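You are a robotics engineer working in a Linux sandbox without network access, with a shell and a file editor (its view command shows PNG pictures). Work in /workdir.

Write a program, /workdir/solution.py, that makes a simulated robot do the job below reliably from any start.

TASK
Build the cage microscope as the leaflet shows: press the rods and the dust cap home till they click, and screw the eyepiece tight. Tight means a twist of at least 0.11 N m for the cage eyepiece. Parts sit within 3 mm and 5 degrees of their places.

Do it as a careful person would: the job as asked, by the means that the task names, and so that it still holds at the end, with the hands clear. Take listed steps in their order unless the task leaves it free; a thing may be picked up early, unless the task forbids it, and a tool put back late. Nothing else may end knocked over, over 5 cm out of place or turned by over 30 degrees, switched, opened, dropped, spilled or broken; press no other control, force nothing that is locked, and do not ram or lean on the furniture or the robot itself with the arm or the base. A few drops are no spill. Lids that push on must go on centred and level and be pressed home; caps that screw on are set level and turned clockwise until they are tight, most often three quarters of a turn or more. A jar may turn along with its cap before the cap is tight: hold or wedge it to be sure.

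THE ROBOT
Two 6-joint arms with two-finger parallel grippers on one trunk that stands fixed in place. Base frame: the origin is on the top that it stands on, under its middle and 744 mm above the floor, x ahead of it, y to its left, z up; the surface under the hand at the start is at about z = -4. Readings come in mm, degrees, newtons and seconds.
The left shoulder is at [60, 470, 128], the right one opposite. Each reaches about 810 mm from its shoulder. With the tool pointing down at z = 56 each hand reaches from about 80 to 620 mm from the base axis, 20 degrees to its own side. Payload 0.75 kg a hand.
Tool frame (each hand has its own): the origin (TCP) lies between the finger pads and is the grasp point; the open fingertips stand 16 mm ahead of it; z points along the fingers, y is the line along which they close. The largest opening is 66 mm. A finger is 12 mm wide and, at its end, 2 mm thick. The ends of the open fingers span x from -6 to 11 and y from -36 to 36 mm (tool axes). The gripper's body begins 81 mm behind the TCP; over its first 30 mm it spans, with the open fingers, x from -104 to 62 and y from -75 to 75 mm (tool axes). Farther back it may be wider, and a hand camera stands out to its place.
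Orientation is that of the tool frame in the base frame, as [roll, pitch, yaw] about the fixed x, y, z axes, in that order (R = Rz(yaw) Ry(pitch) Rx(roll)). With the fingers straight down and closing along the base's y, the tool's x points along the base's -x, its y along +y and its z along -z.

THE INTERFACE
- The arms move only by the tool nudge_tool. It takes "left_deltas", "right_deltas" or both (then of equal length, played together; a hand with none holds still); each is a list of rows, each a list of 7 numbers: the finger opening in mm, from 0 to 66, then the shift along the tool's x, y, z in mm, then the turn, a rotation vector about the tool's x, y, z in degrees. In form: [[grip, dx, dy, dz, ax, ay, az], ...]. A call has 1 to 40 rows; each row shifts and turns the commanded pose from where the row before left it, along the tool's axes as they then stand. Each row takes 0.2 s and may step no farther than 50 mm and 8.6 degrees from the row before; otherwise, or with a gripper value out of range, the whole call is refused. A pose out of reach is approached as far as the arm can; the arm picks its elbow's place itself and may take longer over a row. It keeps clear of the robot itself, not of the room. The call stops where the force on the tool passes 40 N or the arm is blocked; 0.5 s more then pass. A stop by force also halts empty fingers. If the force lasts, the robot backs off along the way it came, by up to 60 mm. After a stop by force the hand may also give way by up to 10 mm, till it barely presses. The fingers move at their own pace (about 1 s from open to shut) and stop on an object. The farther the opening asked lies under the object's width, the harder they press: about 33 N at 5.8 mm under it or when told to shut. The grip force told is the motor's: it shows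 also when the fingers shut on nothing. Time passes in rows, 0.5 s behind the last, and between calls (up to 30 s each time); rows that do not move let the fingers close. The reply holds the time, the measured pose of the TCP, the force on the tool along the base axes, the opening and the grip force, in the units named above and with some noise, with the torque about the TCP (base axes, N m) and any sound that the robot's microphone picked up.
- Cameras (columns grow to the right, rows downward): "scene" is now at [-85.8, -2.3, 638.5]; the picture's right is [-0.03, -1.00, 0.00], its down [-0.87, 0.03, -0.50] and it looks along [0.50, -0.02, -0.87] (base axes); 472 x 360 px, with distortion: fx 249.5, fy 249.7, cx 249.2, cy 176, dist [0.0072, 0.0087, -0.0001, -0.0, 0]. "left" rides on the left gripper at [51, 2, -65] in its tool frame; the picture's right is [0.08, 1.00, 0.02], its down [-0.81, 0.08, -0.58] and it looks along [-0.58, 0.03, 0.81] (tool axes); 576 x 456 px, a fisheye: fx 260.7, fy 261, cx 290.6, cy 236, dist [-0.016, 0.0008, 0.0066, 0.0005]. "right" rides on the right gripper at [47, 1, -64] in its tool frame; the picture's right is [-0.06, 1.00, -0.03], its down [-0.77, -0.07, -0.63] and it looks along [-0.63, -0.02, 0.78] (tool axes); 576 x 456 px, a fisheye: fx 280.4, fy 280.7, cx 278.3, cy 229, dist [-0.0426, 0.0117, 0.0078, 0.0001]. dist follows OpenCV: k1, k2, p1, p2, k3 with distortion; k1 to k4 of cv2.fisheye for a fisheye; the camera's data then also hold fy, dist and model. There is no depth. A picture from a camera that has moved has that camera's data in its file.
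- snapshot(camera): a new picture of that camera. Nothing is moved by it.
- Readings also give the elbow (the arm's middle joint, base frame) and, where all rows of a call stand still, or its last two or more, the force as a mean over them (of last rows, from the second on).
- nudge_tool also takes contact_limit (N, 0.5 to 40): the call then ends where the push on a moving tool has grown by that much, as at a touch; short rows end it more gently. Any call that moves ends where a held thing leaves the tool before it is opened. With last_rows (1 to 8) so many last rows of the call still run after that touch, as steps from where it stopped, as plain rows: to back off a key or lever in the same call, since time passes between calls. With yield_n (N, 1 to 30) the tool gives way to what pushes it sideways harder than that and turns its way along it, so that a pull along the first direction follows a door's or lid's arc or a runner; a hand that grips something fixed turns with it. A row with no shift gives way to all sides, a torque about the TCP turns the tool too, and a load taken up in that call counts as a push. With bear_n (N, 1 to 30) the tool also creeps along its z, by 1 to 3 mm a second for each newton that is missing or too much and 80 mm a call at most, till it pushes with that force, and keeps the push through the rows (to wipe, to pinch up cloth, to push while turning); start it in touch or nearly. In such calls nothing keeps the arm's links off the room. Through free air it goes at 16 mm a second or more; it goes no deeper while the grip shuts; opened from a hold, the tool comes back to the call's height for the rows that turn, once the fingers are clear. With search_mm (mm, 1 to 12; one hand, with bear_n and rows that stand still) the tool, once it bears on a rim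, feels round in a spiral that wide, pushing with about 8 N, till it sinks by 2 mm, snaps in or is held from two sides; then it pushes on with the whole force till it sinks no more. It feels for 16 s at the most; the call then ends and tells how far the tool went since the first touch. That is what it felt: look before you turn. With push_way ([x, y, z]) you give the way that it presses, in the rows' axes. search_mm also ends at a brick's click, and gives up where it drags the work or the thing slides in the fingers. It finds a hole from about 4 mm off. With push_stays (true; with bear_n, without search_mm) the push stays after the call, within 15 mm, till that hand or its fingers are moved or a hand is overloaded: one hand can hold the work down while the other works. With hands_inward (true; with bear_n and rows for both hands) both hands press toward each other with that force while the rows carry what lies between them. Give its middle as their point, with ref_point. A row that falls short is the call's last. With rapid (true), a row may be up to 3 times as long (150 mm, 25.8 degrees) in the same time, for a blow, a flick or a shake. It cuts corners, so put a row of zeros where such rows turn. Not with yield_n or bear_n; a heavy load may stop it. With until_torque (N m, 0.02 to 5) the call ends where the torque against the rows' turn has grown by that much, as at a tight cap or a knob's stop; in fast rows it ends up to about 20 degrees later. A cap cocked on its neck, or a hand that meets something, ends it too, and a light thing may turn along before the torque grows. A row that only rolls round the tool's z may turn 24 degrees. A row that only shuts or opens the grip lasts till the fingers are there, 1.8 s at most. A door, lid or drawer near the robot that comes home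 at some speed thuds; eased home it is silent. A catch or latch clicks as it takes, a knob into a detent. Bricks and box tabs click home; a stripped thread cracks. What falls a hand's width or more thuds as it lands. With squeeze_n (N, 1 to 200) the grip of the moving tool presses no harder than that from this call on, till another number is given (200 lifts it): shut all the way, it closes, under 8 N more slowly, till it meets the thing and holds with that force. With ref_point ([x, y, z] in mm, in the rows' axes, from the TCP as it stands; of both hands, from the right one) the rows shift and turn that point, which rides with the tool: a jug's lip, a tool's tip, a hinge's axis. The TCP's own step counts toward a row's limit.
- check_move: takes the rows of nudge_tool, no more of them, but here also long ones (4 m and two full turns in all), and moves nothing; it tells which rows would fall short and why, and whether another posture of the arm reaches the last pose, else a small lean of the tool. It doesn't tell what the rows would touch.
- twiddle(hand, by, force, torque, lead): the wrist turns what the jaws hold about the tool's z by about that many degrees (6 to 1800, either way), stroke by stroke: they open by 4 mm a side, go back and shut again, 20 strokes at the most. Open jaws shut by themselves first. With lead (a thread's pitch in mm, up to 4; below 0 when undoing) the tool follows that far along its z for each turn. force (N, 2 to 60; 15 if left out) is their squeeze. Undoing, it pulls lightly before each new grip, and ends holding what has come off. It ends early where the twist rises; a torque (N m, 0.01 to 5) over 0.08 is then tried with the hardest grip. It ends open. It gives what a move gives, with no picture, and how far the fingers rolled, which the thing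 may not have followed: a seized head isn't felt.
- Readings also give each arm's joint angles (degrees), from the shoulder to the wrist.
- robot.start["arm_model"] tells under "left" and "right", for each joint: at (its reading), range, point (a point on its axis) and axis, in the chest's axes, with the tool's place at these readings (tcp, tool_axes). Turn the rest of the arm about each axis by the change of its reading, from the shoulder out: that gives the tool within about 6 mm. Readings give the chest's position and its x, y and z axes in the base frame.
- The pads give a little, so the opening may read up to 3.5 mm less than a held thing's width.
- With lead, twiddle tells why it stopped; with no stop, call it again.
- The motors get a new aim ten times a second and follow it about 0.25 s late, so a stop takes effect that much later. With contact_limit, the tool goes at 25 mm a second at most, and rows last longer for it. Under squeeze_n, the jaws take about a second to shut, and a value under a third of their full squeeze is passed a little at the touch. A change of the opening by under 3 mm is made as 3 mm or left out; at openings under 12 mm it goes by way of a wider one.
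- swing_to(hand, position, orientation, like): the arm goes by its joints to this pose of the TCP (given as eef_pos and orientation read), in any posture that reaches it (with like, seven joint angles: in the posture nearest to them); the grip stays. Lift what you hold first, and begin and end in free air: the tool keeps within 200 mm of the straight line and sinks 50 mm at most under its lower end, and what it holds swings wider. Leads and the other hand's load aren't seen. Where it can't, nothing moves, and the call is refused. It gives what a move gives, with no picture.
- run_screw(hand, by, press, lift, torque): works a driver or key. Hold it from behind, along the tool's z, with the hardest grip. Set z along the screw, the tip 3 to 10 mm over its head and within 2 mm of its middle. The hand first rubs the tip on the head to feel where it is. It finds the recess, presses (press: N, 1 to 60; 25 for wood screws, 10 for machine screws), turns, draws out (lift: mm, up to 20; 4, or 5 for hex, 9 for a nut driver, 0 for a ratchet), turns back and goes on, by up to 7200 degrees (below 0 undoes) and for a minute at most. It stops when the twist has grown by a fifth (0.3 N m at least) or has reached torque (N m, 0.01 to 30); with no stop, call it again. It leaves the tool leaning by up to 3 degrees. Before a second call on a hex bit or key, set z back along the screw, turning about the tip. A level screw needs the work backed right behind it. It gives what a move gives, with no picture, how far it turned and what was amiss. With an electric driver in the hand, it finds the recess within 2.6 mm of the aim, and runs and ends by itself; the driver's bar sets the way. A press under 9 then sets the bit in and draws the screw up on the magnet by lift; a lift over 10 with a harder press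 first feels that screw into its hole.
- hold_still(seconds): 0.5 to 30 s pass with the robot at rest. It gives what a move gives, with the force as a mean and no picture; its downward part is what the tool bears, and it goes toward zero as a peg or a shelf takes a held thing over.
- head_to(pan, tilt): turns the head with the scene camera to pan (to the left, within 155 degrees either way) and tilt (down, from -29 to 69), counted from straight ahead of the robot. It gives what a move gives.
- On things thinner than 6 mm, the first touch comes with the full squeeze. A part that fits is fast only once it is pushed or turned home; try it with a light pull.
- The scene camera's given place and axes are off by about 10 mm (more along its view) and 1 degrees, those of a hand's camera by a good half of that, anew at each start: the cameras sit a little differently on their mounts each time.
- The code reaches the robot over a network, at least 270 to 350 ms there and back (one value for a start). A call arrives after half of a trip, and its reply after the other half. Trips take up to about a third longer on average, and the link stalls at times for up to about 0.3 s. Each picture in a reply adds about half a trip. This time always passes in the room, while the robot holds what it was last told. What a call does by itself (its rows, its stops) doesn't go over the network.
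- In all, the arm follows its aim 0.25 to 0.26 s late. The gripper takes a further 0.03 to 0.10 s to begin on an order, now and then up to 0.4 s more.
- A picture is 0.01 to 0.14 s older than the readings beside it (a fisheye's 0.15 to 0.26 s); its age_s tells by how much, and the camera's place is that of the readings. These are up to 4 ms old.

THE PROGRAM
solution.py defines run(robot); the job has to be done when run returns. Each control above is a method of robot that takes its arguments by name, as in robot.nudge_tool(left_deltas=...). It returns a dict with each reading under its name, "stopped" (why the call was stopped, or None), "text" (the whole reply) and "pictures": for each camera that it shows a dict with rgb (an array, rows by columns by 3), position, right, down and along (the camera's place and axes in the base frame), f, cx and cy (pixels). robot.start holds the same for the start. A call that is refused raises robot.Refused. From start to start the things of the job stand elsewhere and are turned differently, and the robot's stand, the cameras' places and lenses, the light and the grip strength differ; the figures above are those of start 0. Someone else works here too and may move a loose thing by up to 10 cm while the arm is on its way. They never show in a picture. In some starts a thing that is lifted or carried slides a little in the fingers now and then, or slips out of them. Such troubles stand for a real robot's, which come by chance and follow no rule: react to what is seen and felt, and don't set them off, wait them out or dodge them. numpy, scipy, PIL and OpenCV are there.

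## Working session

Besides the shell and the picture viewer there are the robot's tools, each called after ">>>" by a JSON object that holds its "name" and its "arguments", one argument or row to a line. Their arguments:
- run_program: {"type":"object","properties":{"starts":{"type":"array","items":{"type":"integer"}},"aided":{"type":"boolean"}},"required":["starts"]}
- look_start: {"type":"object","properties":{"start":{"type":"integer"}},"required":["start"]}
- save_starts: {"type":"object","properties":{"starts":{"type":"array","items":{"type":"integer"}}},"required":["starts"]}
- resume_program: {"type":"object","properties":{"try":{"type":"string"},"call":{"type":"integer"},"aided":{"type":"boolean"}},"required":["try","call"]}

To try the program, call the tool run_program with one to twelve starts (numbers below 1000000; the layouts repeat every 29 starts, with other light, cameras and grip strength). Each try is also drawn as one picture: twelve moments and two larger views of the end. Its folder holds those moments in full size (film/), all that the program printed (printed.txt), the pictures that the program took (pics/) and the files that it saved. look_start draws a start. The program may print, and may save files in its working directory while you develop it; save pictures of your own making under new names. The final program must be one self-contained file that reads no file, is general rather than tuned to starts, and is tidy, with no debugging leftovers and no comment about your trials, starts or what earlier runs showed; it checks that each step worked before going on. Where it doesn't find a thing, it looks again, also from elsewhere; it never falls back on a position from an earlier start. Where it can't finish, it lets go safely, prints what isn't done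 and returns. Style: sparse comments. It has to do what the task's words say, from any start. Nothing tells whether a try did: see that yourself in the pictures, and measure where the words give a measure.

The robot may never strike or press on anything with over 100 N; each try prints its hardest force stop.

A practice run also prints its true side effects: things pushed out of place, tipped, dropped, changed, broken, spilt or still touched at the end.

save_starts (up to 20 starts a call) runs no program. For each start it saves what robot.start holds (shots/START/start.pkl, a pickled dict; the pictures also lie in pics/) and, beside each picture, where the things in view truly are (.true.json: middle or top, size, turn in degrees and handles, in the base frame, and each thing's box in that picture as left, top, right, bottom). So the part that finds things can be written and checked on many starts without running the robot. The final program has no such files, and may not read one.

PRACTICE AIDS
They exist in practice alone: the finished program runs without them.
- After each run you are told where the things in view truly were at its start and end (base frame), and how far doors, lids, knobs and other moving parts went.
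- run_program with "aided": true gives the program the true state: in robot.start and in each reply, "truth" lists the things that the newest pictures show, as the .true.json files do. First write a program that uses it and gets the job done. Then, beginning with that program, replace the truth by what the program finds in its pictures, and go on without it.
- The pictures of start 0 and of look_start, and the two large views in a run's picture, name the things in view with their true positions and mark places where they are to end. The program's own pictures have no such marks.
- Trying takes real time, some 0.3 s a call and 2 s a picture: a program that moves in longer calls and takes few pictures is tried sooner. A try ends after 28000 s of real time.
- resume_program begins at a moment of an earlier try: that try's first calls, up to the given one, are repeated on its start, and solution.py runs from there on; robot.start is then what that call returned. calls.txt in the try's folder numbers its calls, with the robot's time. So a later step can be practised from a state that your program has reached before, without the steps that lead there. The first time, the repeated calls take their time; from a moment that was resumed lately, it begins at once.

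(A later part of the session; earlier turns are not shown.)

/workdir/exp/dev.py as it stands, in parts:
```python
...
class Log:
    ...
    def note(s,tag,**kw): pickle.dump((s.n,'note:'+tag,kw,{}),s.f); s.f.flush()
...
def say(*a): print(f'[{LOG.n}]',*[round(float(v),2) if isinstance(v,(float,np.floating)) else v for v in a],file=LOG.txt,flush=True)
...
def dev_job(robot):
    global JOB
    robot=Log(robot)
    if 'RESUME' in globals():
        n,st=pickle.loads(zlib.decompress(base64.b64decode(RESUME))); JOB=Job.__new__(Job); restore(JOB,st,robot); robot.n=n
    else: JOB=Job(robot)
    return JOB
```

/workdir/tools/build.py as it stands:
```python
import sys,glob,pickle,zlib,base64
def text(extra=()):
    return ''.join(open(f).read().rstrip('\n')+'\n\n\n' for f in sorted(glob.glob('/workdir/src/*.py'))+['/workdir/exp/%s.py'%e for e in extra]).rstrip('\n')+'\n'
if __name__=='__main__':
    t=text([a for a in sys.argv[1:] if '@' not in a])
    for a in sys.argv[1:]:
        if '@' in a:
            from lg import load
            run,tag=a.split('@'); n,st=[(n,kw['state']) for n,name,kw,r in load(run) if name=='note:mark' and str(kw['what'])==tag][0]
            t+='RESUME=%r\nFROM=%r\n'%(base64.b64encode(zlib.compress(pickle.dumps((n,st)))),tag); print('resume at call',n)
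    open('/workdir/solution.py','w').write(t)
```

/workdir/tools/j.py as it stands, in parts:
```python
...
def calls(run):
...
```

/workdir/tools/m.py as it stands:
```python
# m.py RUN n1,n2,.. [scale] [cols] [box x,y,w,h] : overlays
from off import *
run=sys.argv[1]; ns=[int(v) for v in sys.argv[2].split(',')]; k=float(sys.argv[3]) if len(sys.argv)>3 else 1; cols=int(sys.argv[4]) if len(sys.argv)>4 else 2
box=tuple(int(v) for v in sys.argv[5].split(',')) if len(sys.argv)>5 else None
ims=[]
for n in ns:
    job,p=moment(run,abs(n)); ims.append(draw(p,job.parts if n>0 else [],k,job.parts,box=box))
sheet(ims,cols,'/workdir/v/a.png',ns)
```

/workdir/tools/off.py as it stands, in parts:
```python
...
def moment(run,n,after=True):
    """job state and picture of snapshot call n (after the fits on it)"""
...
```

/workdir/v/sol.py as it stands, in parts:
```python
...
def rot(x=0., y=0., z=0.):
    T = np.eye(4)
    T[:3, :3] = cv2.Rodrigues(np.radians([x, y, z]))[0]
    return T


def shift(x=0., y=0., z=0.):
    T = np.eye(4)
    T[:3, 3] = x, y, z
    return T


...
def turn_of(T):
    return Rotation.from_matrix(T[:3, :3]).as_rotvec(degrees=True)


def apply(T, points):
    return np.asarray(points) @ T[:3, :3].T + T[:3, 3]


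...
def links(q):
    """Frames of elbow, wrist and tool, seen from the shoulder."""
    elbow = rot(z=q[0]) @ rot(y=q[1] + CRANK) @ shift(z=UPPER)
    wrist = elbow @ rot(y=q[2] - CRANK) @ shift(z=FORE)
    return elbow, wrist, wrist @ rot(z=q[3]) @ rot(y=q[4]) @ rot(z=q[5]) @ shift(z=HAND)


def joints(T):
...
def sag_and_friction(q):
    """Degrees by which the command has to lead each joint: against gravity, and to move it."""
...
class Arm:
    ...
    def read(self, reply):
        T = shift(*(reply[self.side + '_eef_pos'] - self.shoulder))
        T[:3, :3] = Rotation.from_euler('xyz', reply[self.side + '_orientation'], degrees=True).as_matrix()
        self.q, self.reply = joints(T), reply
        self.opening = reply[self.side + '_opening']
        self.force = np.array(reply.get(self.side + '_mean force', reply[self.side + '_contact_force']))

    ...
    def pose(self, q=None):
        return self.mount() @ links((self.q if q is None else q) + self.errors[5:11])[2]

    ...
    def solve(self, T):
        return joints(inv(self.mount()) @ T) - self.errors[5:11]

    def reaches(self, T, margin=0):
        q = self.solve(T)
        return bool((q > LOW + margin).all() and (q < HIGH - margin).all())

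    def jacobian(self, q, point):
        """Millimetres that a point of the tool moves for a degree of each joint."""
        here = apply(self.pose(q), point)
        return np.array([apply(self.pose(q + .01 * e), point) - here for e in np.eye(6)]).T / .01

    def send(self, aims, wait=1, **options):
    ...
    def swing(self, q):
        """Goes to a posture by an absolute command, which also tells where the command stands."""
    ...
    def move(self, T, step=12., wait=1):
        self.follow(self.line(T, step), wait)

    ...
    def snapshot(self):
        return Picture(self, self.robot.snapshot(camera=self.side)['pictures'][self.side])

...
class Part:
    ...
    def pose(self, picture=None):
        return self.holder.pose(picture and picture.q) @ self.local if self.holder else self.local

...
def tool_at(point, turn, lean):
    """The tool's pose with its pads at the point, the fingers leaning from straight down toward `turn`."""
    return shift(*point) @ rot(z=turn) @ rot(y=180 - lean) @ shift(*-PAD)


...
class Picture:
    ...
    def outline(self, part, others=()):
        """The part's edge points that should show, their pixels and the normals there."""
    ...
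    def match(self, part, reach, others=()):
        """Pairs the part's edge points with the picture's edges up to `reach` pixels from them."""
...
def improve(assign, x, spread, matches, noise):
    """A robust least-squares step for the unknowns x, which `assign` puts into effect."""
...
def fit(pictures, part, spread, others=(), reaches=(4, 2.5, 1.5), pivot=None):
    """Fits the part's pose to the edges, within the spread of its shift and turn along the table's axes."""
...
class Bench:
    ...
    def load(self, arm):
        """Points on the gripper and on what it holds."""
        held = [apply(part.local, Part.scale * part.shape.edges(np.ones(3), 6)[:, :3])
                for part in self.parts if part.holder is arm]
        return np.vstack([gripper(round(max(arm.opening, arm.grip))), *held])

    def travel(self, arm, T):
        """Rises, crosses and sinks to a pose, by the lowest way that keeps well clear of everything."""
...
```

```bash
cd /workdir && cat runs/015_start0/dev.txt
```

```text
[11] peck int 
 [[ 0.    0.    0.    0.    0.02  0.02  0.02  0.01]
 [ 0.   -0.04 -0.03 -0.05 -0.08 -0.1   0.09 -0.12]
 [ 0.    0.22 -0.01  0.13  0.1  -0.24 -0.14  0.43]
 [ 0.   -0.    0.    0.   -0.05 -0.04 -0.05 -0.05]
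 [ 0.   -0.18  0.04 -0.08  0.07  0.2   0.14 -0.22]
 [ 0.   -0.    0.    0.    0.01  0.02  0.01  0.  ]
 [ 0.    0.   -0.1  -0.1  -0.3  -0.1   0.   -0.2 ]
 [ 0.    0.   -0.1  -0.1  -0.5  -0.1   0.   -0.5 ]
 [ 0.   -0.8   0.3  -0.2   0.2   2.1  -0.1  -1.1 ]]
[19] peck varied 
 [[ 0.    0.01 -0.02  0.03 -0.   -0.02 -0.    0.01]
 [ 0.    0.16  0.43  0.53  0.32  0.27  0.09  0.36]
 [ 0.   -0.84 -0.78 -1.06 -0.69 -0.51 -0.18 -0.59]
 [ 0.   -0.1  -0.1  -0.1  -0.1  -0.06 -0.05 -0.1 ]
 [ 0.    0.85  0.75  0.94  0.76  0.55  0.39  0.62]
 [ 0.   -0.01 -0.04  0.01 -0.02 -0.03 -0.01 -0.01]
 [ 0.    0.    0.4   0.1   0.1   0.2  -0.2   0.1 ]
 [ 0.   -0.6  -0.3   0.1  -0.6  -0.4  -0.8  -0.3 ]
 [ 0.    2.9   0.2   0.8   0.7   0.2   0.1  -0.2 ]]
[27] diag 
 [[ 0.    0.07  0.02  0.15  0.11  0.12  0.07  0.02]
 [ 0.   -0.29 -0.19 -0.2  -0.28 -0.48 -0.5  -0.42]
 [ 0.   -0.26 -0.43 -0.04  0.01  0.04  0.05 -0.38]
 [ 0.   -0.03  0.01  0.01  0.06  0.02  0.02  0.02]
 [ 0.    0.19  0.39  0.02 -0.05 -0.    0.    0.13]
 [ 0.   -0.03  0.02  0.15  0.12  0.13  0.07 -0.07]
 [ 0.   -0.6  -0.4  -1.3  -1.1  -1.3  -0.9  -0.2 ]
 [ 0.    0.   -0.3   0.5   0.4   0.   -0.3   0.2 ]
 [ 0.    3.9   3.9   2.    2.4   4.1   4.2   5.7 ]]
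[35] diag fast 
 [[ 0.    0.02  0.05 -0.1   0.08  0.08  0.04  0.06]
 [ 0.   -0.12 -0.14  0.   -0.08 -0.07 -0.01 -0.02]
 [ 0.    0.52  0.3  -0.67  0.1  -0.01  0.16  0.08]
 [ 0.   -0.01 -0.1  -0.04 -0.   -0.05 -0.05 -0.01]
 [ 0.   -0.18  0.02  0.53 -0.02  0.17 -0.06  0.16]
 [ 0.    0.02 -0.06 -0.21 -0.02 -0.03  0.03  0.05]
 [ 0.   -0.6  -0.6   0.9  -0.8  -0.8  -0.3  -0.8 ]
 [ 0.   -0.7  -0.8  -0.6   0.1  -0.3  -0.1  -0.5 ]
 [ 0.   -1.6  -0.3   3.4   0.2   0.7  -0.7  -0.2 ]]
[47] diag x.25 
 [[ 0.    0.13  0.13  0.19  0.13  0.14  0.19  0.11  0.13  0.33  0.23  0.25]
 [ 0.    0.1   0.12 -0.15 -0.16 -0.12 -0.26 -0.17 -0.13 -0.52 -0.51 -0.51]
 [ 0.   -0.16  0.15  0.28  0.45  0.48  0.46  0.22  0.34  1.12  0.69  0.72]
 [ 0.    0.04  0.04  0.    0.05  0.04  0.01  0.04  0.    0.01  0.01  0.05]
 [ 0.    0.19  0.09 -0.13 -0.38 -0.23 -0.43  0.09 -0.21 -0.59 -0.4  -0.3 ]
 [ 0.    0.13  0.13  0.19  0.14  0.14  0.19  0.12  0.13  0.33  0.23  0.26]
 [ 0.   -1.2  -1.4  -1.7  -1.2  -1.5  -1.5  -1.5  -1.2  -3.3  -2.3  -2.8 ]
 [ 0.    0.5   0.1   0.4   0.6   0.1   0.8  -0.4   0.3   0.1   0.1  -0.1 ]
 [ 0.   -0.1  -1.8  -0.1  -0.9  -1.4  -0.1   0.4  -0.6  -1.1   1.    0.8 ]]
[55] rot 
 [[ 0.   -0.01 -0.06  0.15  0.14  0.12  0.08  0.17]
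 [ 0.    0.17  0.06  0.23  0.01  0.36  0.38  0.46]
 [ 0.   -0.45 -0.36 -0.49 -0.35 -0.68 -0.58 -0.51]
 [ 0.    0.04  0.14 -0.   -0.09 -0.    0.08 -0.1 ]
 [ 0.    0.42  0.26  0.49  0.29  0.54  0.69  0.46]
 [ 0.   -0.2  -0.13  0.24  0.03  0.22 -0.01  0.25]
 [ 0.   -0.1   0.1  -1.2  -0.9  -0.8  -1.1  -0.9 ]
 [ 0.    0.    0.1   0.5   0.4   0.8   0.1   0.8 ]
 [ 0.    0.8   1.3   0.5   1.7   0.3  -0.4  -1.4 ]]
[67] rot .1 
 [[ 0.   -0.15 -0.15 -0.12 -0.41 -0.32 -0.43 -0.42 -0.33 -0.46 -0.4  -0.36]
 [ 0.    0.14  0.15  0.19  0.15  0.22  0.22  0.59  0.28  0.27  0.42  0.43]
 [ 0.   -0.54 -1.04 -0.78 -1.16 -1.12 -1.27 -1.29 -1.05 -1.27 -1.33 -1.62]
 [ 0.    0.22  0.28  0.27  0.59  0.68  0.68  0.71  0.72  0.99  1.03  1.04]
 [ 0.    0.63  0.58  0.5   0.75  0.69  0.85  1.07  0.7   0.86  1.11  1.17]
 [ 0.   -0.21 -0.21 -0.18 -0.31 -0.2  -0.31 -0.3  -0.21 -0.58 -0.33 -0.28]
 [ 0.    0.2   0.8   0.4   1.7   0.8   1.6   1.3   0.7   0.9   0.1   0.  ]
 [ 0.   -0.8   0.6   0.4  -0.2   0.5  -0.1  -0.3   0.4   0.3   0.1   0.8 ]
 [ 0.    1.6   4.    2.3   4.6   3.8   4.6   1.4   2.9   4.2   3.1   4.5 ]]
```

```bash
cd /workdir && cat > tools/j2.py <<'EOF'
from j import *
run=sys.argv[1]; a,b=int(sys.argv[2]),int(sys.argv[3])
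for c in calls(run):
    r,h=c['r'],c['h']
    if a<=c['n']<=b: print(c['n'],r[h+'_eef_pos'],r[h+'_orientation'],r[h+'_joint angles'],r[h+'_elbow'])
EOF
python3 tools/j2.py 14 118 147 | uniq -f1; python3 tools/j2.py 15 4 47
```

```text
118 [296.0, -127.7, 222.7] [-178.8, 15.0, -141.7] [58.4, 1.7, 0.0, 90.3, -6.4, 74.4, 21.2] [96.0, -411.8, 425.8]
121 [296.0, -127.6, 222.7] [-178.8, 15.1, -141.7] [58.4, 1.7, 0.0, 90.3, -6.4, 74.3, 21.2] [96.0, -411.8, 425.8]
124 [296.5, -127.1, 222.9] [-178.9, 15.2, -141.8] [58.4, 1.7, 0.0, 90.3, -6.4, 74.2, 21.2] [96.0, -411.8, 425.8]
125 [296.3, -127.0, 222.9] [-178.9, 15.2, -141.8] [58.4, 1.7, 0.0, 90.3, -6.4, 74.2, 21.3] [96.0, -411.8, 425.8]
127 [296.5, -126.5, 223.0] [-179.0, 15.4, -141.8] [58.4, 1.7, 0.0, 90.3, -6.4, 74.0, 21.3] [96.0, -411.8, 425.8]
129 [296.5, -126.0, 223.1] [-179.0, 15.5, -141.8] [58.5, 1.7, 0.0, 90.3, -6.5, 73.9, 21.4] [96.0, -411.8, 425.8]
133 [296.7, -125.7, 222.8] [-179.1, 15.6, -141.8] [58.5, 1.7, 0.0, 90.4, -6.5, 73.7, 21.4] [96.0, -411.8, 425.8]
134 [296.7, -125.7, 222.7] [-179.1, 15.6, -141.8] [58.5, 1.7, 0.0, 90.4, -6.5, 73.7, 21.4] [96.0, -411.8, 425.8]
135 [296.8, -125.4, 222.5] [-179.1, 15.6, -141.8] [58.5, 1.7, 0.0, 90.4, -6.5, 73.6, 21.4] [96.0, -411.8, 425.8]
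136 [296.9, -125.3, 222.4] [-179.1, 15.6, -141.8] [58.5, 1.7, 0.0, 90.4, -6.5, 73.5, 21.4] [96.0, -411.8, 425.8]
139 [296.4, -125.7, 220.4] [-179.1, 15.5, -141.7] [58.5, 1.7, 0.0, 90.8, -6.5, 73.3, 21.4] [96.0, -411.8, 425.8]
140 [296.6, -125.8, 219.2] [-179.1, 15.5, -141.7] [58.5, 1.7, 0.0, 91.0, -6.5, 73.1, 21.4] [96.0, -411.8, 425.8]
142 [296.6, -125.9, 219.1] [-179.0, 15.5, -141.7] [58.5, 1.7, 0.0, 91.0, -6.5, 73.1, 21.4] [96.0, -411.8, 425.8]
143 [296.6, -125.9, 219.1] [-179.0, 15.5, -141.8] [58.5, 1.7, 0.0, 91.0, -6.5, 73.1, 21.5] [96.0, -411.8, 425.8]
145 [296.6, -125.5, 218.6] [-179.1, 15.6, -141.8] [58.5, 1.7, 0.0, 91.2, -6.5, 72.9, 21.5] [96.0, -411.8, 425.8]
147 [296.6, -125.5, 217.9] [-179.1, 15.6, -141.8] [58.5, 1.7, 0.0, 91.3, -6.5, 72.8, 21.5] [96.0, -411.8, 425.8]
5 [301.1, -18.4, 181.2] [-178.5, -1.0, -179.9] [61.8, 35.1, 0.0, 47.0, 0.2, 99.8, 61.7] [164.0, -274.7, 339.1]
6 [301.0, -18.5, 182.3] [-178.5, -1.0, -179.9] [61.8, 35.1, 0.0, 46.8, 0.2, 100.0, 61.7] [164.0, -274.7, 339.1]
7 [301.0, -18.5, 181.8] [-178.5, -1.0, -179.9] [61.8, 35.1, 0.0, 46.9, 0.2, 99.9, 61.7] [164.0, -274.7, 339.1]
8 [300.8, -18.9, 182.2] [-178.4, -1.0, -179.9] [61.8, 35.0, 0.0, 46.9, 0.2, 100.0, 61.7] [164.0, -274.7, 339.1]
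9 [301.0, -18.5, 184.1] [-178.6, -0.9, -179.9] [61.8, 35.0, 0.0, 46.5, 0.2, 100.2, 61.7] [164.0, -274.7, 339.1]
10 [301.1, -18.4, 181.9] [-178.4, -1.0, -179.9] [61.8, 35.2, 0.0, 46.6, 0.2, 100.1, 61.7] [165.0, -274.8, 339.0]
11 [300.9, -18.9, 180.9] [-178.4, -1.0, -179.9] [61.8, 35.0, 0.0, 47.1, 0.2, 99.8, 61.7] [163.8, -274.9, 340.1]
12 [301.2, -18.4, 180.7] [-178.4, -1.0, -179.9] [61.8, 35.2, 0.0, 46.9, 0.2, 99.9, 61.7] [164.2, -275.0, 339.0]
13 [301.2, -19.0, 183.6] [-178.2, -1.0, -179.9] [61.8, 35.3, 0.0, 46.1, 0.1, 100.6, 61.7] [164.9, -274.0, 337.9]
14 [301.6, -18.7, 180.9] [-178.0, -1.1, -179.9] [61.9, 35.5, 0.0, 46.2, 0.1, 100.6, 61.7] [165.0, -273.0, 337.1]
15 [301.3, -18.3, 181.5] [-178.0, -1.1, -179.9] [61.9, 35.6, 0.0, 46.0, 0.1, 100.7, 61.7] [165.0, -273.0, 337.1]
16 [301.3, -19.0, 181.4] [-178.0, -1.1, -179.9] [61.8, 35.3, 0.0, 46.5, 0.1, 100.4, 61.7] [165.0, -274.1, 338.0]
17 [301.4, -18.8, 180.9] [-178.1, -1.1, -179.9] [61.9, 35.4, 0.0, 46.5, 0.1, 100.4, 61.7] [165.0, -274.1, 338.0]
18 [301.0, -19.2, 180.8] [-178.1, -1.1, -179.9] [61.8, 35.3, 0.0, 46.7, 0.1, 100.3, 61.7] [165.0, -274.1, 338.0]
19 [301.3, -18.7, 180.5] [-178.0, -1.1, -179.9] [61.9, 35.5, 0.0, 46.4, 0.1, 100.4, 61.7] [165.0, -274.1, 338.0]
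20 [303.3, -21.4, 188.9] [-178.8, -0.6, -180.0] [61.5, 34.5, 0.0, 46.5, 0.0, 100.4, 61.5] [163.8, -278.1, 342.1]
21 [302.7, -21.4, 192.8] [-179.1, -0.4, -179.9] [61.6, 34.1, 0.0, 46.4, 0.0, 100.5, 61.5] [162.9, -278.8, 342.8]
22 [302.9, -21.7, 192.8] [-179.0, -0.5, 180.0] [61.5, 34.2, 0.0, 46.2, 0.0, 100.7, 61.5] [163.9, -278.0, 343.3]
23 [302.0, -20.9, 190.9] [-179.0, -0.5, 180.0] [61.7, 34.2, 0.0, 46.5, 0.0, 100.3, 61.6] [163.0, -278.0, 342.9]
24 [302.2, -21.0, 191.3] [-179.1, -0.5, 180.0] [61.7, 34.2, 0.0, 46.5, 0.0, 100.4, 61.6] [163.0, -278.0, 342.9]
25 [302.0, -21.4, 193.0] [-179.2, -0.4, 180.0] [61.7, 34.0, 0.0, 46.5, 0.0, 100.4, 61.6] [163.0, -278.9, 342.9]
26 [302.4, -21.7, 193.1] [-179.2, -0.4, 180.0] [61.6, 33.9, 0.0, 46.7, 0.0, 100.3, 61.5] [163.0, -279.0, 343.8]
27 [303.1, -21.2, 194.6] [-179.4, -0.3, -179.9] [61.6, 34.1, 0.0, 46.1, 0.0, 100.6, 61.5] [164.0, -278.8, 343.1]
28 [301.7, -20.6, 192.7] [-179.2, -0.4, -179.8] [61.7, 34.1, 0.0, 46.5, 0.0, 100.3, 61.5] [162.9, -279.0, 342.9]
29 [301.1, -21.3, 191.1] [-179.0, -0.5, -179.8] [61.7, 34.0, 0.0, 47.0, 0.0, 100.2, 61.4] [163.0, -279.0, 344.2]
30 [301.1, -21.4, 192.4] [-179.0, -0.4, -179.7] [61.8, 34.0, 0.0, 46.7, 0.0, 100.4, 61.5] [163.0, -279.0, 344.2]
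31 [302.6, -21.2, 196.1] [-179.3, -0.3, -179.7] [61.6, 34.1, 0.0, 45.8, 0.0, 100.8, 61.3] [163.1, -278.8, 342.9]
32 [300.9, -20.5, 192.9] [-179.2, -0.4, -179.7] [61.8, 34.1, 0.0, 46.4, 0.0, 100.4, 61.5] [163.1, -277.9, 343.0]
33 [300.9, -20.9, 193.4] [-179.1, -0.4, -179.7] [61.8, 34.1, 0.0, 46.3, 0.0, 100.6, 61.5] [163.1, -277.9, 343.0]
34 [301.4, -20.7, 192.0] [-179.1, -0.4, -179.8] [61.8, 34.1, 0.0, 46.6, 0.0, 100.3, 61.5] [163.1, -277.9, 343.0]
35 [300.9, -21.1, 192.5] [-179.0, -0.5, -179.8] [61.8, 34.0, 0.0, 46.7, 0.0, 100.5, 61.5] [163.0, -279.0, 343.0]
36 [303.3, -21.8, 192.7] [-179.1, -0.4, -180.0] [61.5, 34.1, 0.0, 46.4, 0.0, 100.6, 61.5] [164.0, -279.0, 342.9]
37 [302.1, -21.3, 192.6] [-179.0, -0.5, -180.0] [61.7, 34.1, 0.0, 46.4, 0.0, 100.6, 61.6] [163.0, -278.0, 342.8]
38 [301.9, -21.7, 190.9] [-178.8, -0.6, -180.0] [61.7, 34.1, 0.0, 46.7, 0.0, 100.4, 61.6] [163.0, -278.0, 342.8]
39 [301.6, -21.4, 192.6] [-179.1, -0.4, 180.0] [61.7, 34.0, 0.0, 46.6, 0.0, 100.4, 61.6] [163.1, -279.0, 344.1]
40 [302.1, -21.2, 191.8] [-179.2, -0.4, 180.0] [61.7, 34.0, 0.0, 46.8, 0.0, 100.2, 61.6] [163.1, -279.0, 344.1]
41 [301.8, -21.7, 191.3] [-179.0, -0.5, 180.0] [61.6, 33.9, 0.0, 47.0, 0.0, 100.2, 61.6] [163.1, -279.0, 344.1]
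42 [301.8, -21.0, 192.6] [-179.3, -0.3, -180.0] [61.7, 33.9, 0.0, 46.7, 0.0, 100.2, 61.6] [163.1, -279.0, 344.1]
43 [301.8, -22.2, 193.1] [-179.0, -0.5, 180.0] [61.6, 33.9, 0.0, 46.6, 0.0, 100.5, 61.6] [163.1, -279.0, 344.1]
44 [302.1, -21.5, 192.1] [-179.1, -0.4, 180.0] [61.6, 33.9, 0.0, 46.8, 0.0, 100.2, 61.6] [163.1, -279.0, 344.1]
45 [300.0, -21.7, 191.6] [-179.1, -0.4, 180.0] [61.9, 33.6, 0.0, 47.5, 0.0, 99.9, 61.8] [162.1, -280.0, 344.9]
46 [301.0, -21.7, 193.7] [-179.3, -0.3, -180.0] [61.7, 33.6, 0.0, 47.0, 0.0, 100.2, 61.7] [162.1, -280.0, 344.9]
47 [300.5, -21.9, 193.5] [-179.2, -0.4, -180.0] [61.8, 33.6, 0.0, 47.2, 0.0, 100.2, 61.7] [162.1, -280.0, 344.9]
```

```bash
cd /workdir && cat > exp/e9.py <<'EOF'
def run(robot):
    job=dev_job(robot); L,A=job.arms; robot=job.robot
    job.travel(A,tool_at([270,-110,150],0,0))
    A.read(robot.swing_to(hand='right',position=[270,-110,110],orientation=[180,0,180]))
    A.aim=joints(shift(*(np.array([270,-110,110])-A.shoulder))@rot(y=180))
    def trial(tag,fn,n=8):
        LOG.note('trial',what=tag); Q=[]
        for i in range(n):
            fn(i); Q.append(np.r_[A.q,A.reply['right_eef_pos']]); A.snapshot()
        say(tag,'\n',(np.array(Q)-Q[0]).T)
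    def tr(*zs): 
        T=links(A.aim)[2]; A.send([joints(shift(z=z)@T) for z in zs])
    trial('peck',lambda i:tr(20+i,*range(18,-1,-2)),10)
    trial('shoulder',lambda i:A.send([A.aim+[0,.15,0,0,0,0]]),24)
EOF
python3 tools/build.py dev e9 13@0
```

```text
resume at call 47
```

>>> {"name": "resume_program", "arguments": {
  "try": "013_start0",
  "call": 47,
  "aided": true
}}

```text
start 0: the program ran to its end; ended at 211 s after 71 calls; force stops 0; side effects: none; picture: runs/016_start0/film.png
truly, at the start (base frame, mm): cage base middle [292.0, -13.0, 9.0], turned 78.0 degrees; lamp puck middle [513.0, -328.0, 12.0], turned 165.0 degrees; cage plate middle [130.0, -213.0, 3.0], turned 85.0 degrees; target cell middle [173.0, -55.0, 6.0], turned 25.0 degrees; short spacer tube middle [480.0, 37.0, 7.0], turned -81.0 degrees; cage plate middle [209.0, -318.0, 3.0], turned 131.0 degrees; objective cell middle [404.0, 14.0, 6.0], turned -140.0 degrees; long spacer tube middle [324.0, -186.0, 13.0], turned -116.0 degrees; head plate middle [206.0, -151.0, 5.0], turned 122.0 degrees; cage rod middle [205.0, 215.0, 67.0], turned -163.0 degrees; cage rod middle [239.0, 184.0, 67.0], turned 69.0 degrees; cage rod middle [274.0, 153.0, 67.0], turned 59.0 degrees; cage rod middle [309.0, 122.0, 67.0], turned 88.0 degrees; cage eyepiece middle [534.0, 163.0, 12.0], turned -51.0 degrees; dust cap middle [428.0, -236.0, 4.0], turned 103.0 degrees; rod stand middle [257.0, 168.0, 11.0], turned -132.0 degrees
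truly, at the end (base frame, mm): cage base middle [292.0, -13.0, 9.0], turned 78.0 degrees; lamp puck middle [513.0, -328.0, 12.0], turned 165.0 degrees; cage plate middle [130.0, -213.0, 3.0], turned 85.0 degrees; target cell middle [173.0, -55.0, 6.0], turned 25.0 degrees; short spacer tube middle [480.0, 37.0, 7.0], turned -81.0 degrees; cage plate middle [209.0, -318.0, 3.0], turned 131.0 degrees; objective cell middle [404.0, 14.0, 6.0], turned -140.0 degrees; long spacer tube middle [324.0, -186.0, 13.0], turned -116.0 degrees; head plate middle [206.0, -151.0, 5.0], turned 122.0 degrees; cage rod middle [205.0, 215.0, 67.0], turned -163.0 degrees; cage rod middle [239.0, 184.0, 67.0], turned 69.0 degrees; cage rod middle [274.0, 153.0, 67.0], turned 59.0 degrees; cage rod middle [309.0, 122.0, 67.0], turned 88.0 degrees; cage eyepiece middle [534.0, 163.0, 12.0], turned -51.0 degrees; dust cap middle [428.0, -236.0, 4.0], turned 103.0 degrees; expander lens middle [334.0, 463.0, 42.0], turned -82.0 degrees
```

```bash
cd /workdir && ls runs | tail -2; cat runs/016*/dev.txt | grep -v taken
```

```text
015_start0
016_start0
[70] peck 
 [[ 0.   -0.    0.05  0.03  0.03  0.03  0.03  0.03  0.05  0.04]
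 [ 0.    0.06  0.03  0.17  0.13  0.09  0.09  0.08  0.08  0.19]
 [ 0.   -0.09  0.14 -0.23 -0.03  0.03 -0.25 -0.11  0.12 -0.17]
 [ 0.   -0.   -0.05  0.   -0.02 -0.02  0.    0.   -0.05  0.  ]
 [ 0.    0.03 -0.08  0.06  0.12  0.1   0.16  0.04 -0.12 -0.01]
 [ 0.   -0.    0.07  0.03  0.03  0.03  0.03  0.03  0.07  0.04]
 [ 0.    0.2  -0.4   0.3  -0.3  -0.4   0.2   0.   -0.3   0.2 ]
 [ 0.    0.3  -0.3   0.9  -0.2  -0.4   0.7   0.5  -0.1   0.9 ]
 [ 0.    0.   -0.9  -0.1  -0.8  -0.8   0.6   0.   -1.2  -0.5 ]]
[118] shoulder 
 [[  0.     0.06   0.05   0.02   0.02   0.05   0.05   0.04   0.04   0.06   0.08   0.08   0.05   0.08   0.04   0.08   0.03   0.07   0.1    0.12   0.14   0.07   0.08   0.13]
 [  0.     0.08   0.37   0.48   0.67   0.64   1.16   1.15   1.13   1.13   1.58   1.58   1.84   2.11   2.24   2.32   2.5    2.56   2.73   3.04   3.04   3.31   3.33   3.55]
 [  0.     0.02   0.07   0.05  -0.01   0.17   0.12   0.14   0.18   0.24   0.25   0.25   0.26   0.26   0.27   0.24   0.27   0.26   0.26   0.27   0.28   0.31   0.28   0.34]
 [  0.    -0.09  -0.08  -0.05  -0.08  -0.08  -0.06  -0.06  -0.04  -0.08  -0.14  -0.14  -0.1    0.11   0.14   0.05   0.04  -0.05   0.04   0.16   0.16   0.09   0.09  -0.01]
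 [  0.    -0.15   0.09   0.14  -0.12  -0.28   0.19   0.18  -0.06  -0.26   0.18   0.18   0.04   0.23   0.23   0.14   0.14   0.04  -0.07   0.01   0.01   0.02   0.02  -0.08]
 [  0.     0.09   0.07   0.03   0.05   0.08   0.05   0.05   0.04   0.07   0.1    0.1    0.06   0.1    0.04   0.12   0.07   0.14   0.13   0.2    0.21   0.17   0.17   0.26]
 [  0.     0.1   -0.5   -0.5    0.2   -0.2   -1.1   -1.1   -0.8   -0.6   -1.5   -1.5   -1.3   -2.5   -2.4   -2.2   -2.    -1.8   -2.1   -2.9   -3.    -2.6   -2.6   -2.7 ]
 [  0.     0.4   -0.7   -0.8    0.1   -0.1   -1.5   -1.6   -1.    -0.7   -2.3   -2.3   -2.1   -2.4   -2.6   -2.2   -2.7   -2.4   -1.9   -2.1   -2.1   -2.8   -2.7   -2.8 ]
 [  0.    -0.7   -3.    -3.7   -4.8   -5.5   -9.    -9.    -9.1   -9.4  -12.6  -12.6  -14.6  -16.5  -17.5  -17.9  -19.4  -19.8  -21.   -23.3  -23.3  -25.4  -25.4  -27.3 ]]
```

```bash
cd /workdir && cat > tools/j5.py <<'EOF'
from j import *
run='16'; ns=[n for n,name,kw,r in load(run) if name=='snapshot']
job,p=moment(run,ns[0]); pics=[]
for n in ns:
    p=moment(run,n)[1]; p.arm=job.arms[1]; p.q0=p.q.copy(); pics.append(p)
parts=[x for x in job.parts if x.name not in('rod','eyepiece') and len(pics[0].outline(x)[0])>20]
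for it in range(2):
    for x in parts: fit(pics[::3],x,[2,2,1,0,0,2],job.parts)
    for p in pics:
        x=np.zeros(6)
        def assign(d): p.q=p.q0+d
        for reach in (3,2,1.5): x=improve(assign,x,np.full(6,2.),[p.match(u,reach,job.parts) for u in parts],reach/3)
for p in pics:
    A,B=p.arm.pose(p.q),p.arm.pose(p.q0); print(p.n,'read',(p.q0-pics[0].q0)[:5],'seen',(p.q-pics[0].q0)[:5],(A-B)[:3,3],turn_of(A@inv(B)))
EOF
python3 tools/j5.py
```

```text
52 read [ 0.00  0.00  0.00  0.00  0.00] seen [ 0.03  0.04 -0.08 -0.04  0.05] [ 0.05  0.22  0.08] [-0.03 -0.02 -0.02]
54 read [-0.00  0.06 -0.09 -0.00  0.03] seen [ 0.02  0.11 -0.18 -0.03  0.09] [ 0.04  0.24  0.09] [-0.03 -0.02 -0.02]
56 read [ 0.05  0.03  0.14 -0.05 -0.08] seen [ 0.05  0.12  0.03 -0.04  0.03] [ 0.06  0.13 -0.13] [-0.08  0.05 -0.01]
58 read [ 0.03  0.17 -0.23  0.00  0.06] seen [ 0.05  0.16 -0.25 -0.04  0.10] [-0.07 -0.01  0.19] [-0.03 -0.03 -0.00]
60 read [ 0.03  0.13 -0.03 -0.02  0.12] seen [ 0.05  0.17 -0.08 -0.04  0.15] [-0.00  0.19 -0.03] [-0.02 -0.02 -0.00]
62 read [ 0.03  0.09  0.03 -0.02  0.10] seen [ 0.08  0.10  0.11 -0.08  0.03] [-0.23 -0.04 -0.42] [-0.04 -0.05  0.01]
64 read [ 0.03  0.09 -0.25  0.00  0.16] seen [ 0.05  0.09 -0.28 -0.04  0.20] [-0.06  0.05  0.10] [-0.03 -0.02 -0.00]
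66 read [ 0.03  0.08 -0.11  0.00  0.04] seen [ 0.06  0.10 -0.11 -0.05  0.03] [-0.03  0.01 -0.15] [-0.03 -0.03  0.00]
68 read [ 0.05  0.08  0.12 -0.05 -0.12] seen [ 0.08  0.10  0.09 -0.05 -0.07] [-0.17  0.11  0.07] [-0.02  0.01  0.02]
70 read [ 0.04  0.19 -0.17  0.00 -0.01] seen [ 0.07  0.23 -0.25 -0.03  0.04] [-0.01  0.26  0.10] [-0.03 -0.02  0.02]
72 read [ 0.03  0.18  0.08  0.00 -0.26] seen [ 0.08  0.23 -0.01 -0.05 -0.15] [-0.12  0.18  0.07] [-0.08 -0.01  0.03]
74 read [ 0.09  0.26  0.10 -0.09 -0.41] seen [ 0.09  0.30  0.04 -0.06 -0.35] [-0.06  0.09 -0.05] [-0.03  0.04  0.02]
76 read [ 0.08  0.55  0.15 -0.08 -0.16] seen [ 0.11  0.63  0.03 -0.10 -0.06] [ 0.01  0.28 -0.03] [-0.06  0.02  0.03]
78 read [ 0.06  0.66  0.12 -0.05 -0.11] seen [ 0.10  0.72  0.02 -0.09 -0.06] [-0.01  0.35  0.03] [-0.04 -0.03  0.02]
80 read [ 0.06  0.85  0.07 -0.08 -0.38] seen [ 0.13  0.84  0.06 -0.12 -0.36] [-0.36  0.22  0.12] [-0.01 -0.03  0.03]
82 read [ 0.09  0.82  0.24 -0.08 -0.54] seen [ 0.12  0.85  0.20 -0.10 -0.46] [-0.14  0.04  0.04] [-0.06  0.01  0.02]
84 read [ 0.09  1.34  0.20 -0.06 -0.07] seen [ 0.14  1.36  0.17 -0.16 -0.03] [-0.06  0.07  0.04] [-0.06 -0.08  0.03]
86 read [ 0.08  1.33  0.22 -0.06 -0.07] seen [ 0.14  1.36  0.17 -0.16 -0.03] [-0.06  0.17  0.03] [-0.06 -0.08 -0.03]
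88 read [ 0.08  1.31  0.26 -0.04 -0.32] seen [ 0.14  1.36  0.17 -0.15 -0.22] [-0.03  0.13  0.12] [-0.10 -0.07 -0.03]
90 read [ 0.09  1.31  0.32 -0.08 -0.51] seen [ 0.14  1.36  0.27 -0.15 -0.42] [-0.14  0.01 -0.09] [-0.11 -0.02 -0.03]
92 read [ 0.12  1.76  0.33 -0.14 -0.08] seen [ 0.16  1.83  0.27 -0.20 -0.03] [-0.08  0.18 -0.28] [-0.08 -0.02 -0.04]
94 read [ 0.12  1.76  0.33 -0.14 -0.08] seen [ 0.16  1.84  0.26 -0.19 -0.02] [-0.06  0.19 -0.26] [-0.08 -0.02 -0.03]
96 read [ 0.09  2.02  0.34 -0.10 -0.22] seen [ 0.16  2.09  0.25 -0.19 -0.13] [-0.15  0.25 -0.07] [-0.10 -0.05 -0.03]
98 read [ 0.12  2.29  0.34  0.11 -0.03] seen [ 0.17  2.34  0.27 -0.01  0.07] [ 0.01  0.05 -0.02] [-0.12 -0.06 -0.02]
100 read [ 0.07  2.42  0.35  0.14 -0.03] seen [ 0.16  2.50  0.26  0.01  0.08] [-0.11  0.15 -0.13] [-0.14 -0.07 -0.01]
102 read [ 0.12  2.50  0.32  0.05 -0.12] seen [ 0.17  2.55  0.27 -0.00 -0.05] [-0.15  0.06 -0.17] [-0.09 -0.01 -0.01]
104 read [ 0.07  2.68  0.35  0.04 -0.12] seen [ 0.17  2.76  0.26 -0.09 -0.03] [-0.26  0.30 -0.16] [-0.12 -0.07  0.01]
106 read [ 0.10  2.74  0.34 -0.05 -0.22] seen [ 0.17  2.82  0.26 -0.08 -0.13] [-0.30  0.26 -0.20] [-0.09  0.01  0.01]
108 read [ 0.13  2.91  0.34  0.04 -0.33] seen [ 0.18  2.95  0.27 -0.09 -0.28] [ 0.17  0.08  0.03] [-0.08 -0.10  0.01]
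110 read [ 0.16  3.23  0.34  0.16 -0.24] seen [ 0.17  3.30  0.28  0.11 -0.17] [ 0.12 -0.05 -0.26] [-0.11 -0.00  0.01]
112 read [ 0.17  3.22  0.36  0.16 -0.25] seen [ 0.18  3.30  0.28  0.10 -0.17] [ 0.19 -0.04 -0.28] [-0.11 -0.01  0.00]
114 read [ 0.11  3.49  0.38  0.09 -0.24] seen [ 0.18  3.56  0.30  0.00 -0.13] [-0.15  0.17 -0.07] [-0.12 -0.04  0.02]
116 read [ 0.11  3.51  0.36  0.09 -0.23] seen [ 0.18  3.57  0.29  0.00 -0.15] [-0.12  0.13 -0.08] [-0.10 -0.04  0.03]
118 read [ 0.17  3.73  0.42 -0.01 -0.34] seen [ 0.18  3.82  0.29 -0.08 -0.21] [ 0.21  0.10 -0.03] [-0.11 -0.01  0.05]
```

```bash
cd /workdir && cat > exp/e9.py <<'EOF'
def run(robot):
    job=dev_job(robot); L,A=job.arms; robot=job.robot; rng=np.random.default_rng(0)
    for arm in job.arms: arm.swing(arm.solve(tool_at([330, 470 * arm.sign, 260], 0, 0)))
    A.read(robot.swing_to(hand='right',position=[270,-110,180],orientation=[180,0,180]))
    A.aim=joints(shift(*(np.array([270,-110,180])-A.shoulder))@rot(y=180))
    A.send([A.q+sag_and_friction(A.q)[0]]); a0=A.aim.copy(); W=np.array([0,0,0,1,1,1.])
    def trial(tag,fn,n=8):
        LOG.note('trial',what=tag); Q=[]
        for i in range(n):
            fn(i); Q.append(A.aim-A.q-sag_and_friction(A.q)[0])
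        say(tag,'\n',np.array(Q).T)
    trial('same',lambda i:A.send([a0-3*W,a0]),10)
    trial('hist',lambda i:A.send([a0-W*rng.uniform(2,4,6),a0]),10)
    trial('hist wait',lambda i:A.send([a0-W*rng.uniform(2,4,6),a0],6),10)
    trial('hist slow',lambda i:A.send([a0-W*rng.uniform(2,4,6),*[a0-W*k for k in(1.5,1,.6,.3,.15,.07,.03,.01,0)]]),10)
    A.send([a0-W*15])
    trial('walk',lambda i:A.send([A.aim+W*rng.uniform(.6,1,6)]),30)
    A.send([a0-W*15])
    trial('walk q5',lambda i:A.send([A.aim+[0,0,0,0,0,rng.uniform(.6,1)]]),20)
    trial('walk q4',lambda i:A.send([A.aim+[0,0,0,0,rng.uniform(.6,1),0]]),20)
EOF
python3 tools/build.py dev e9
```

```text
(no output)
```

>>> {"name": "run_program", "arguments": {
  "starts": [0],
  "aided": true
}}

```text
start 0: the program ran to its end; ended at 183 s after 116 calls; force stops 0; side effects: none; picture: runs/017_start0/film.png
truly, at the start (base frame, mm): cage base middle [292.0, -13.0, 9.0], turned 78.0 degrees; lamp puck middle [513.0, -328.0, 12.0], turned 165.0 degrees; cage plate middle [130.0, -213.0, 3.0], turned 85.0 degrees; target cell middle [173.0, -55.0, 6.0], turned 25.0 degrees; short spacer tube middle [480.0, 37.0, 7.0], turned -81.0 degrees; cage plate middle [209.0, -318.0, 3.0], turned 131.0 degrees; objective cell middle [404.0, 14.0, 6.0], turned -140.0 degrees; long spacer tube middle [324.0, -186.0, 13.0], turned -116.0 degrees; head plate middle [206.0, -151.0, 5.0], turned 122.0 degrees; cage rod middle [205.0, 215.0, 67.0], turned -163.0 degrees; cage rod middle [239.0, 184.0, 67.0], turned 69.0 degrees; cage rod middle [274.0, 153.0, 67.0], turned 59.0 degrees; cage rod middle [309.0, 122.0, 67.0], turned 88.0 degrees; cage eyepiece middle [534.0, 163.0, 12.0], turned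 -51.0 degrees; dust cap middle [428.0, -236.0, 4.0], turned 103.0 degrees; rod stand middle [257.0, 168.0, 11.0], turned -132.0 degrees
truly, at the end (base frame, mm): cage base middle [292.0, -13.0, 9.0], turned 78.0 degrees; lamp puck middle [513.0, -328.0, 12.0], turned 165.0 degrees; cage plate middle [130.0, -213.0, 3.0], turned 85.0 degrees; target cell middle [173.0, -55.0, 6.0], turned 25.0 degrees; short spacer tube middle [480.0, 37.0, 7.0], turned -81.0 degrees; cage plate middle [209.0, -318.0, 3.0], turned 131.0 degrees; objective cell middle [404.0, 14.0, 6.0], turned -140.0 degrees; long spacer tube middle [324.0, -186.0, 13.0], turned -116.0 degrees; head plate middle [206.0, -151.0, 5.0], turned 122.0 degrees; cage rod middle [205.0, 215.0, 67.0], turned -163.0 degrees; cage rod middle [239.0, 184.0, 67.0], turned 69.0 degrees; cage rod middle [274.0, 153.0, 67.0], turned 59.0 degrees; cage rod middle [309.0, 122.0, 67.0], turned 88.0 degrees; cage eyepiece middle [534.0, 163.0, 12.0], turned -51.0 degrees; dust cap middle [428.0, -236.0, 4.0], turned 103.0 degrees; expander lens middle [334.0, 463.0, 42.0], turned -82.0 degrees
```

```bash
cd /workdir && cat runs/017*/dev.txt | grep -v taken
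```

```text
[14] same 
 [[ 0.06  0.05  0.04  0.04  0.04  0.03  0.04  0.07  0.03  0.05]
 [-0.07  0.   -0.08 -0.05 -0.05 -0.06 -0.1  -0.02 -0.06 -0.08]
 [ 0.07 -0.02  0.09  0.03  0.03  0.05  0.11 -0.01  0.04  0.05]
 [ 0.03  0.11  0.24  0.14  0.06  0.09  0.05  0.18  0.1  -0.07]
 [ 0.36 -0.15  0.   -0.02 -0.07  0.28  0.13  0.13  0.07 -0.02]
 [ 0.36  0.24  0.32  0.12  0.33  0.52  0.34  0.35  0.42  0.46]]
[24] hist 
 [[ 0.04  0.04  0.05  0.03  0.04  0.01  0.05  0.02  0.06  0.01]
 [-0.01 -0.03 -0.03 -0.02 -0.06 -0.03 -0.01 -0.01 -0.06 -0.03]
 [-0.02 -0.06 -0.03 -0.03  0.06  0.   -0.02 -0.06 -0.3  -0.24]
 [ 0.13  0.35  0.01  0.13  0.13  0.05 -0.13  0.16 -0.02  0.15]
 [ 0.22  0.29  0.06  0.24 -0.4   0.16  0.07  0.39  0.8   0.24]
 [ 0.32  0.1   0.45  0.11  0.23  0.4   0.46  0.1   0.26  0.29]]
[34] hist wait 
 [[ 0.04  0.08  0.03  0.05  0.06  0.07  0.07  0.06  0.04  0.04]
 [-0.02 -0.06 -0.05 -0.09 -0.06 -0.07 -0.04 -0.08 -0.04 -0.01]
 [-0.28 -0.27 -0.27 -0.2  -0.24 -0.25 -0.27 -0.23 -0.31 -0.31]
 [-0.04  0.14 -0.07  0.07 -0.03  0.25 -0.05 -0.05  0.1   0.11]
 [ 0.39  0.29  0.27 -0.02  0.17  0.11  0.04  0.03  0.4   0.15]
 [ 0.44 -0.03  0.44  0.24  0.27  0.34  0.68  0.57  0.33  0.23]]
[44] hist slow 
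 [[ 0.08  0.01  0.02  0.08  0.05  0.06  0.05  0.04  0.05  0.06]
 [-0.05 -0.07 -0.09 -0.01  0.01  0.01 -0.03 -0.04 -0.06 -0.02]
 [-0.28 -0.26 -0.21 -0.31 -0.34 -0.34 -0.34 -0.33 -0.23 -0.3 ]
 [ 0.1   0.05  0.12  0.04  0.05  0.09  0.36  0.27  0.19  0.06]
 [ 0.38  0.47  0.12  0.46  0.47  0.6   0.57  0.52  0.4   0.45]
 [ 0.57  0.4   0.41  0.28  0.55  0.55  0.31  0.4   0.52  0.75]]
[75] walk 
 [[ 0.04  0.05  0.09  0.05  0.06  0.04  0.07  0.04  0.02  0.08  0.03  0.08  0.06  0.07  0.05  0.07  0.03  0.01  0.08  0.05  0.    0.06  0.04  0.07  0.06  0.04  0.08  0.05  0.04  0.03]
 [-0.05 -0.04  0.02 -0.02 -0.05 -0.01 -0.03 -0.05 -0.01  0.   -0.06 -0.07 -0.05 -0.07 -0.04 -0.03 -0.04 -0.05 -0.05 -0.08 -0.05 -0.06 -0.05 -0.03 -0.07 -0.04 -0.07 -0.02 -0.1  -0.09]
 [-0.24 -0.21 -0.32 -0.28 -0.24 -0.29 -0.3  -0.33 -0.35 -0.38 -0.3  -0.28 -0.29 -0.31 -0.36 -0.41 -0.34 -0.35 -0.36 -0.32 -0.34 -0.37 -0.35 -0.38 -0.39 -0.39 -0.32 -0.41 -0.31 -0.33]
 [ 0.05  0.43  0.08 -0.02  0.26  0.07  0.04  0.1   0.28 -0.05  0.21 -0.14  0.15  0.28  0.02  0.3   0.15  0.17  0.06  0.18  0.21  0.36  0.17  0.23  0.02  0.36  0.05  0.24  0.03  0.31]
 [ 0.48  0.78  0.83  0.55  0.35  0.33  0.06  0.24  0.63  0.06  0.48  0.55  0.26  0.48  0.21  0.59  0.46  0.42  0.67  0.72  0.53  0.55  0.79  0.67  0.82  0.46  0.44  1.01  0.74  0.53]
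 [ 0.47  0.13  0.23  0.35  0.22  0.4   0.55  0.4   0.18  0.73  0.45  0.79  0.3   0.32  0.45  0.16  0.4   0.41  0.64  0.56  0.54  0.43  0.62  0.57  0.6   0.59  0.71  0.76  0.43  0.31]]
[96] walk q5 
 [[ 0.1   0.05  0.07  0.04  0.05  0.02  0.03  0.04  0.01  0.    0.05  0.04  0.05  0.02  0.09  0.04  0.02  0.02  0.05  0.08]
 [-0.05 -0.05  0.02 -0.02  0.   -0.01 -0.01 -0.03 -0.02 -0.02 -0.01 -0.01  0.01 -0.   -0.02 -0.02  0.05  0.05  0.02 -0.  ]
 [-0.27 -0.3  -0.37 -0.3  -0.32 -0.34 -0.34 -0.29 -0.31 -0.33 -0.34 -0.37 -0.45 -0.41 -0.4  -0.4  -0.51 -0.5  -0.45 -0.45]
 [ 0.06  0.01 -0.05  0.2  -0.1  -0.04  0.09 -0.05 -0.05  0.12 -0.21  0.19 -0.08  0.27 -0.03  0.08 -0.08  0.09  0.29 -0.05]
 [ 0.65  0.28  0.61  0.45  0.31  0.72  0.74  0.55  0.6   0.6   0.68  0.77  0.85  0.62  0.51  0.84  0.62  0.63  0.58  0.82]
 [ 0.26  0.4   0.28 -0.07  0.58  0.19  0.23  0.31  0.23 -0.03  0.43 -0.    0.69 -0.06  0.77  0.26  0.25  0.19  0.01  0.45]]
[116] walk q4 
 [[ 0.03  0.04  0.06  0.04  0.08  0.04  0.03  0.01  0.02  0.06  0.05  0.05  0.05  0.03  0.04  0.08  0.08  0.05  0.04  0.05]
 [-0.03 -0.01 -0.03 -0.05 -0.02  0.03 -0.03 -0.03 -0.04 -0.03  0.    0.03 -0.05 -0.07 -0.06 -0.03 -0.04 -0.   -0.04 -0.02]
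 [-0.38 -0.42 -0.41 -0.43 -0.44 -0.51 -0.45 -0.42 -0.43 -0.47 -0.46 -0.52 -0.41 -0.43 -0.43 -0.47 -0.45 -0.51 -0.44 -0.45]
 [ 0.01 -0.01 -0.1  -0.06 -0.09  0.01  0.    0.02  0.12  0.03  0.02  0.03 -0.01  0.05  0.11  0.06  0.08  0.14 -0.03 -0.02]
 [ 0.89  0.42  0.96  0.61  0.36  0.33  0.69  0.42  0.77  0.82  0.93  1.05  0.95  1.02  1.04  0.97  0.8   0.55  0.94  0.86]
 [ 0.28  0.27  0.2   0.06  0.09  0.12  0.03  0.02 -0.18 -0.1   0.02  0.03  0.09 -0.    0.05  0.04  0.01  0.04  0.01 -0.01]]
```

```bash
cd /workdir
cat > exp/e9.py <<'EOF'
def run(robot):
    job=dev_job(robot); L,A=job.arms; robot=job.robot; rng=np.random.default_rng(0)
    which=int(abs(robot.start['right_eef_pos'][0])*10)
    for arm in job.arms: arm.swing(arm.solve(tool_at([330, 470 * arm.sign, 260], 0, 0)))
    def glide(by,comp=True):
        out=np.r_[(links(A.q)[1][:2,3]),0]; r=norm(out); out/=r; side=np.cross([0,0,1],out)
        t=by@side
        if comp:
            want=A.q[0]+(np.degrees(t/r)+np.sign(t)*.3 if abs(t)>.3 else np.clip(A.aim[0]-A.q[0],-.15,.15))
            by=by+side*(np.radians(want-A.aim[0])*r-t)
        T=links(A.aim)[2]; n=int(norm(by)/1.5)+1
        A.send([joints(shift(*by*(i+1)/n)@T) for i in range(n)])
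    for name,P,turn,lean,point in [('rod',[290,-20,290],0,0,[3,0,128]),('rod near',[300,-200,290],0,0,[3,0,128]),('plate',[290,-20,180],0,0,[3,0,12]),('lean',[290,-20,180],60,45,[3,0,12]),('lean side',[290,-20,180],0,45,[3,0,12])]:
      for method in 'ABCD':
        E=[];n0=LOG.n
        for i in range(10):
            T=tool_at(P+rng.uniform(-8,8,3)-[0,0,60*(name[:3]=='rod')],turn,lean); miss=lambda z=0:apply(T,point)+[0,0,z]-apply(A.pose(),point)
            if name[:3]=='rod': T=shift(-20,-40,0)@T
            if not A.reaches(shift(z=25)@T): say('unreachable'); break
            A.swing(A.solve(shift(z=25)@T))
            if method=='A':
                A.move(shift(z=9)@T,3); glide(miss(5)); glide(miss(2)); e=miss(2); glide(miss(-.5))
            if method=='D':
                A.move(shift(z=9)@T,3); glide(miss(5)*[.8,.8,1]); glide(miss(2)*[.5,.5,1]); e=miss(2); glide(miss(-.5)*[.4,.4,1])
            if method=='B':
                A.move(shift(z=4)@T,3)
                for k in range(8):
                    e=miss(3)
                    if norm(e[:2])<.5: break
                    J=A.jacobian(A.q,point); d=np.zeros(6); d[[0,4]]=np.linalg.solve(J[:2,[0,4]],e[:2])
                    if abs(d[4])*norm(J[:2,4])>.35: A.send([A.aim+d*[0,0,0,0,1,0]])
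                    else: glide(J[:,0]*d[0])
                glide(miss(-.5)*[0,0,1])
            if method=='C':
                A.move(shift(z=2)@T,3); e=miss(2); A.move(shift(z=-.5)@T,3)
            R=rot(z=A.q[0])[:3,:3]; E.append(np.r_[e@R,miss(-.5)@R])
        E=np.array(E); say(name,method,'calls',(LOG.n-n0)/10,'mean',E.mean(0),'rms',np.sqrt((E**2).mean(0)),'final',np.sort(norm(E[:,3:5],axis=1)).round(1))
EOF
python3 tools/build.py dev e9
```

```text
(no output)
```

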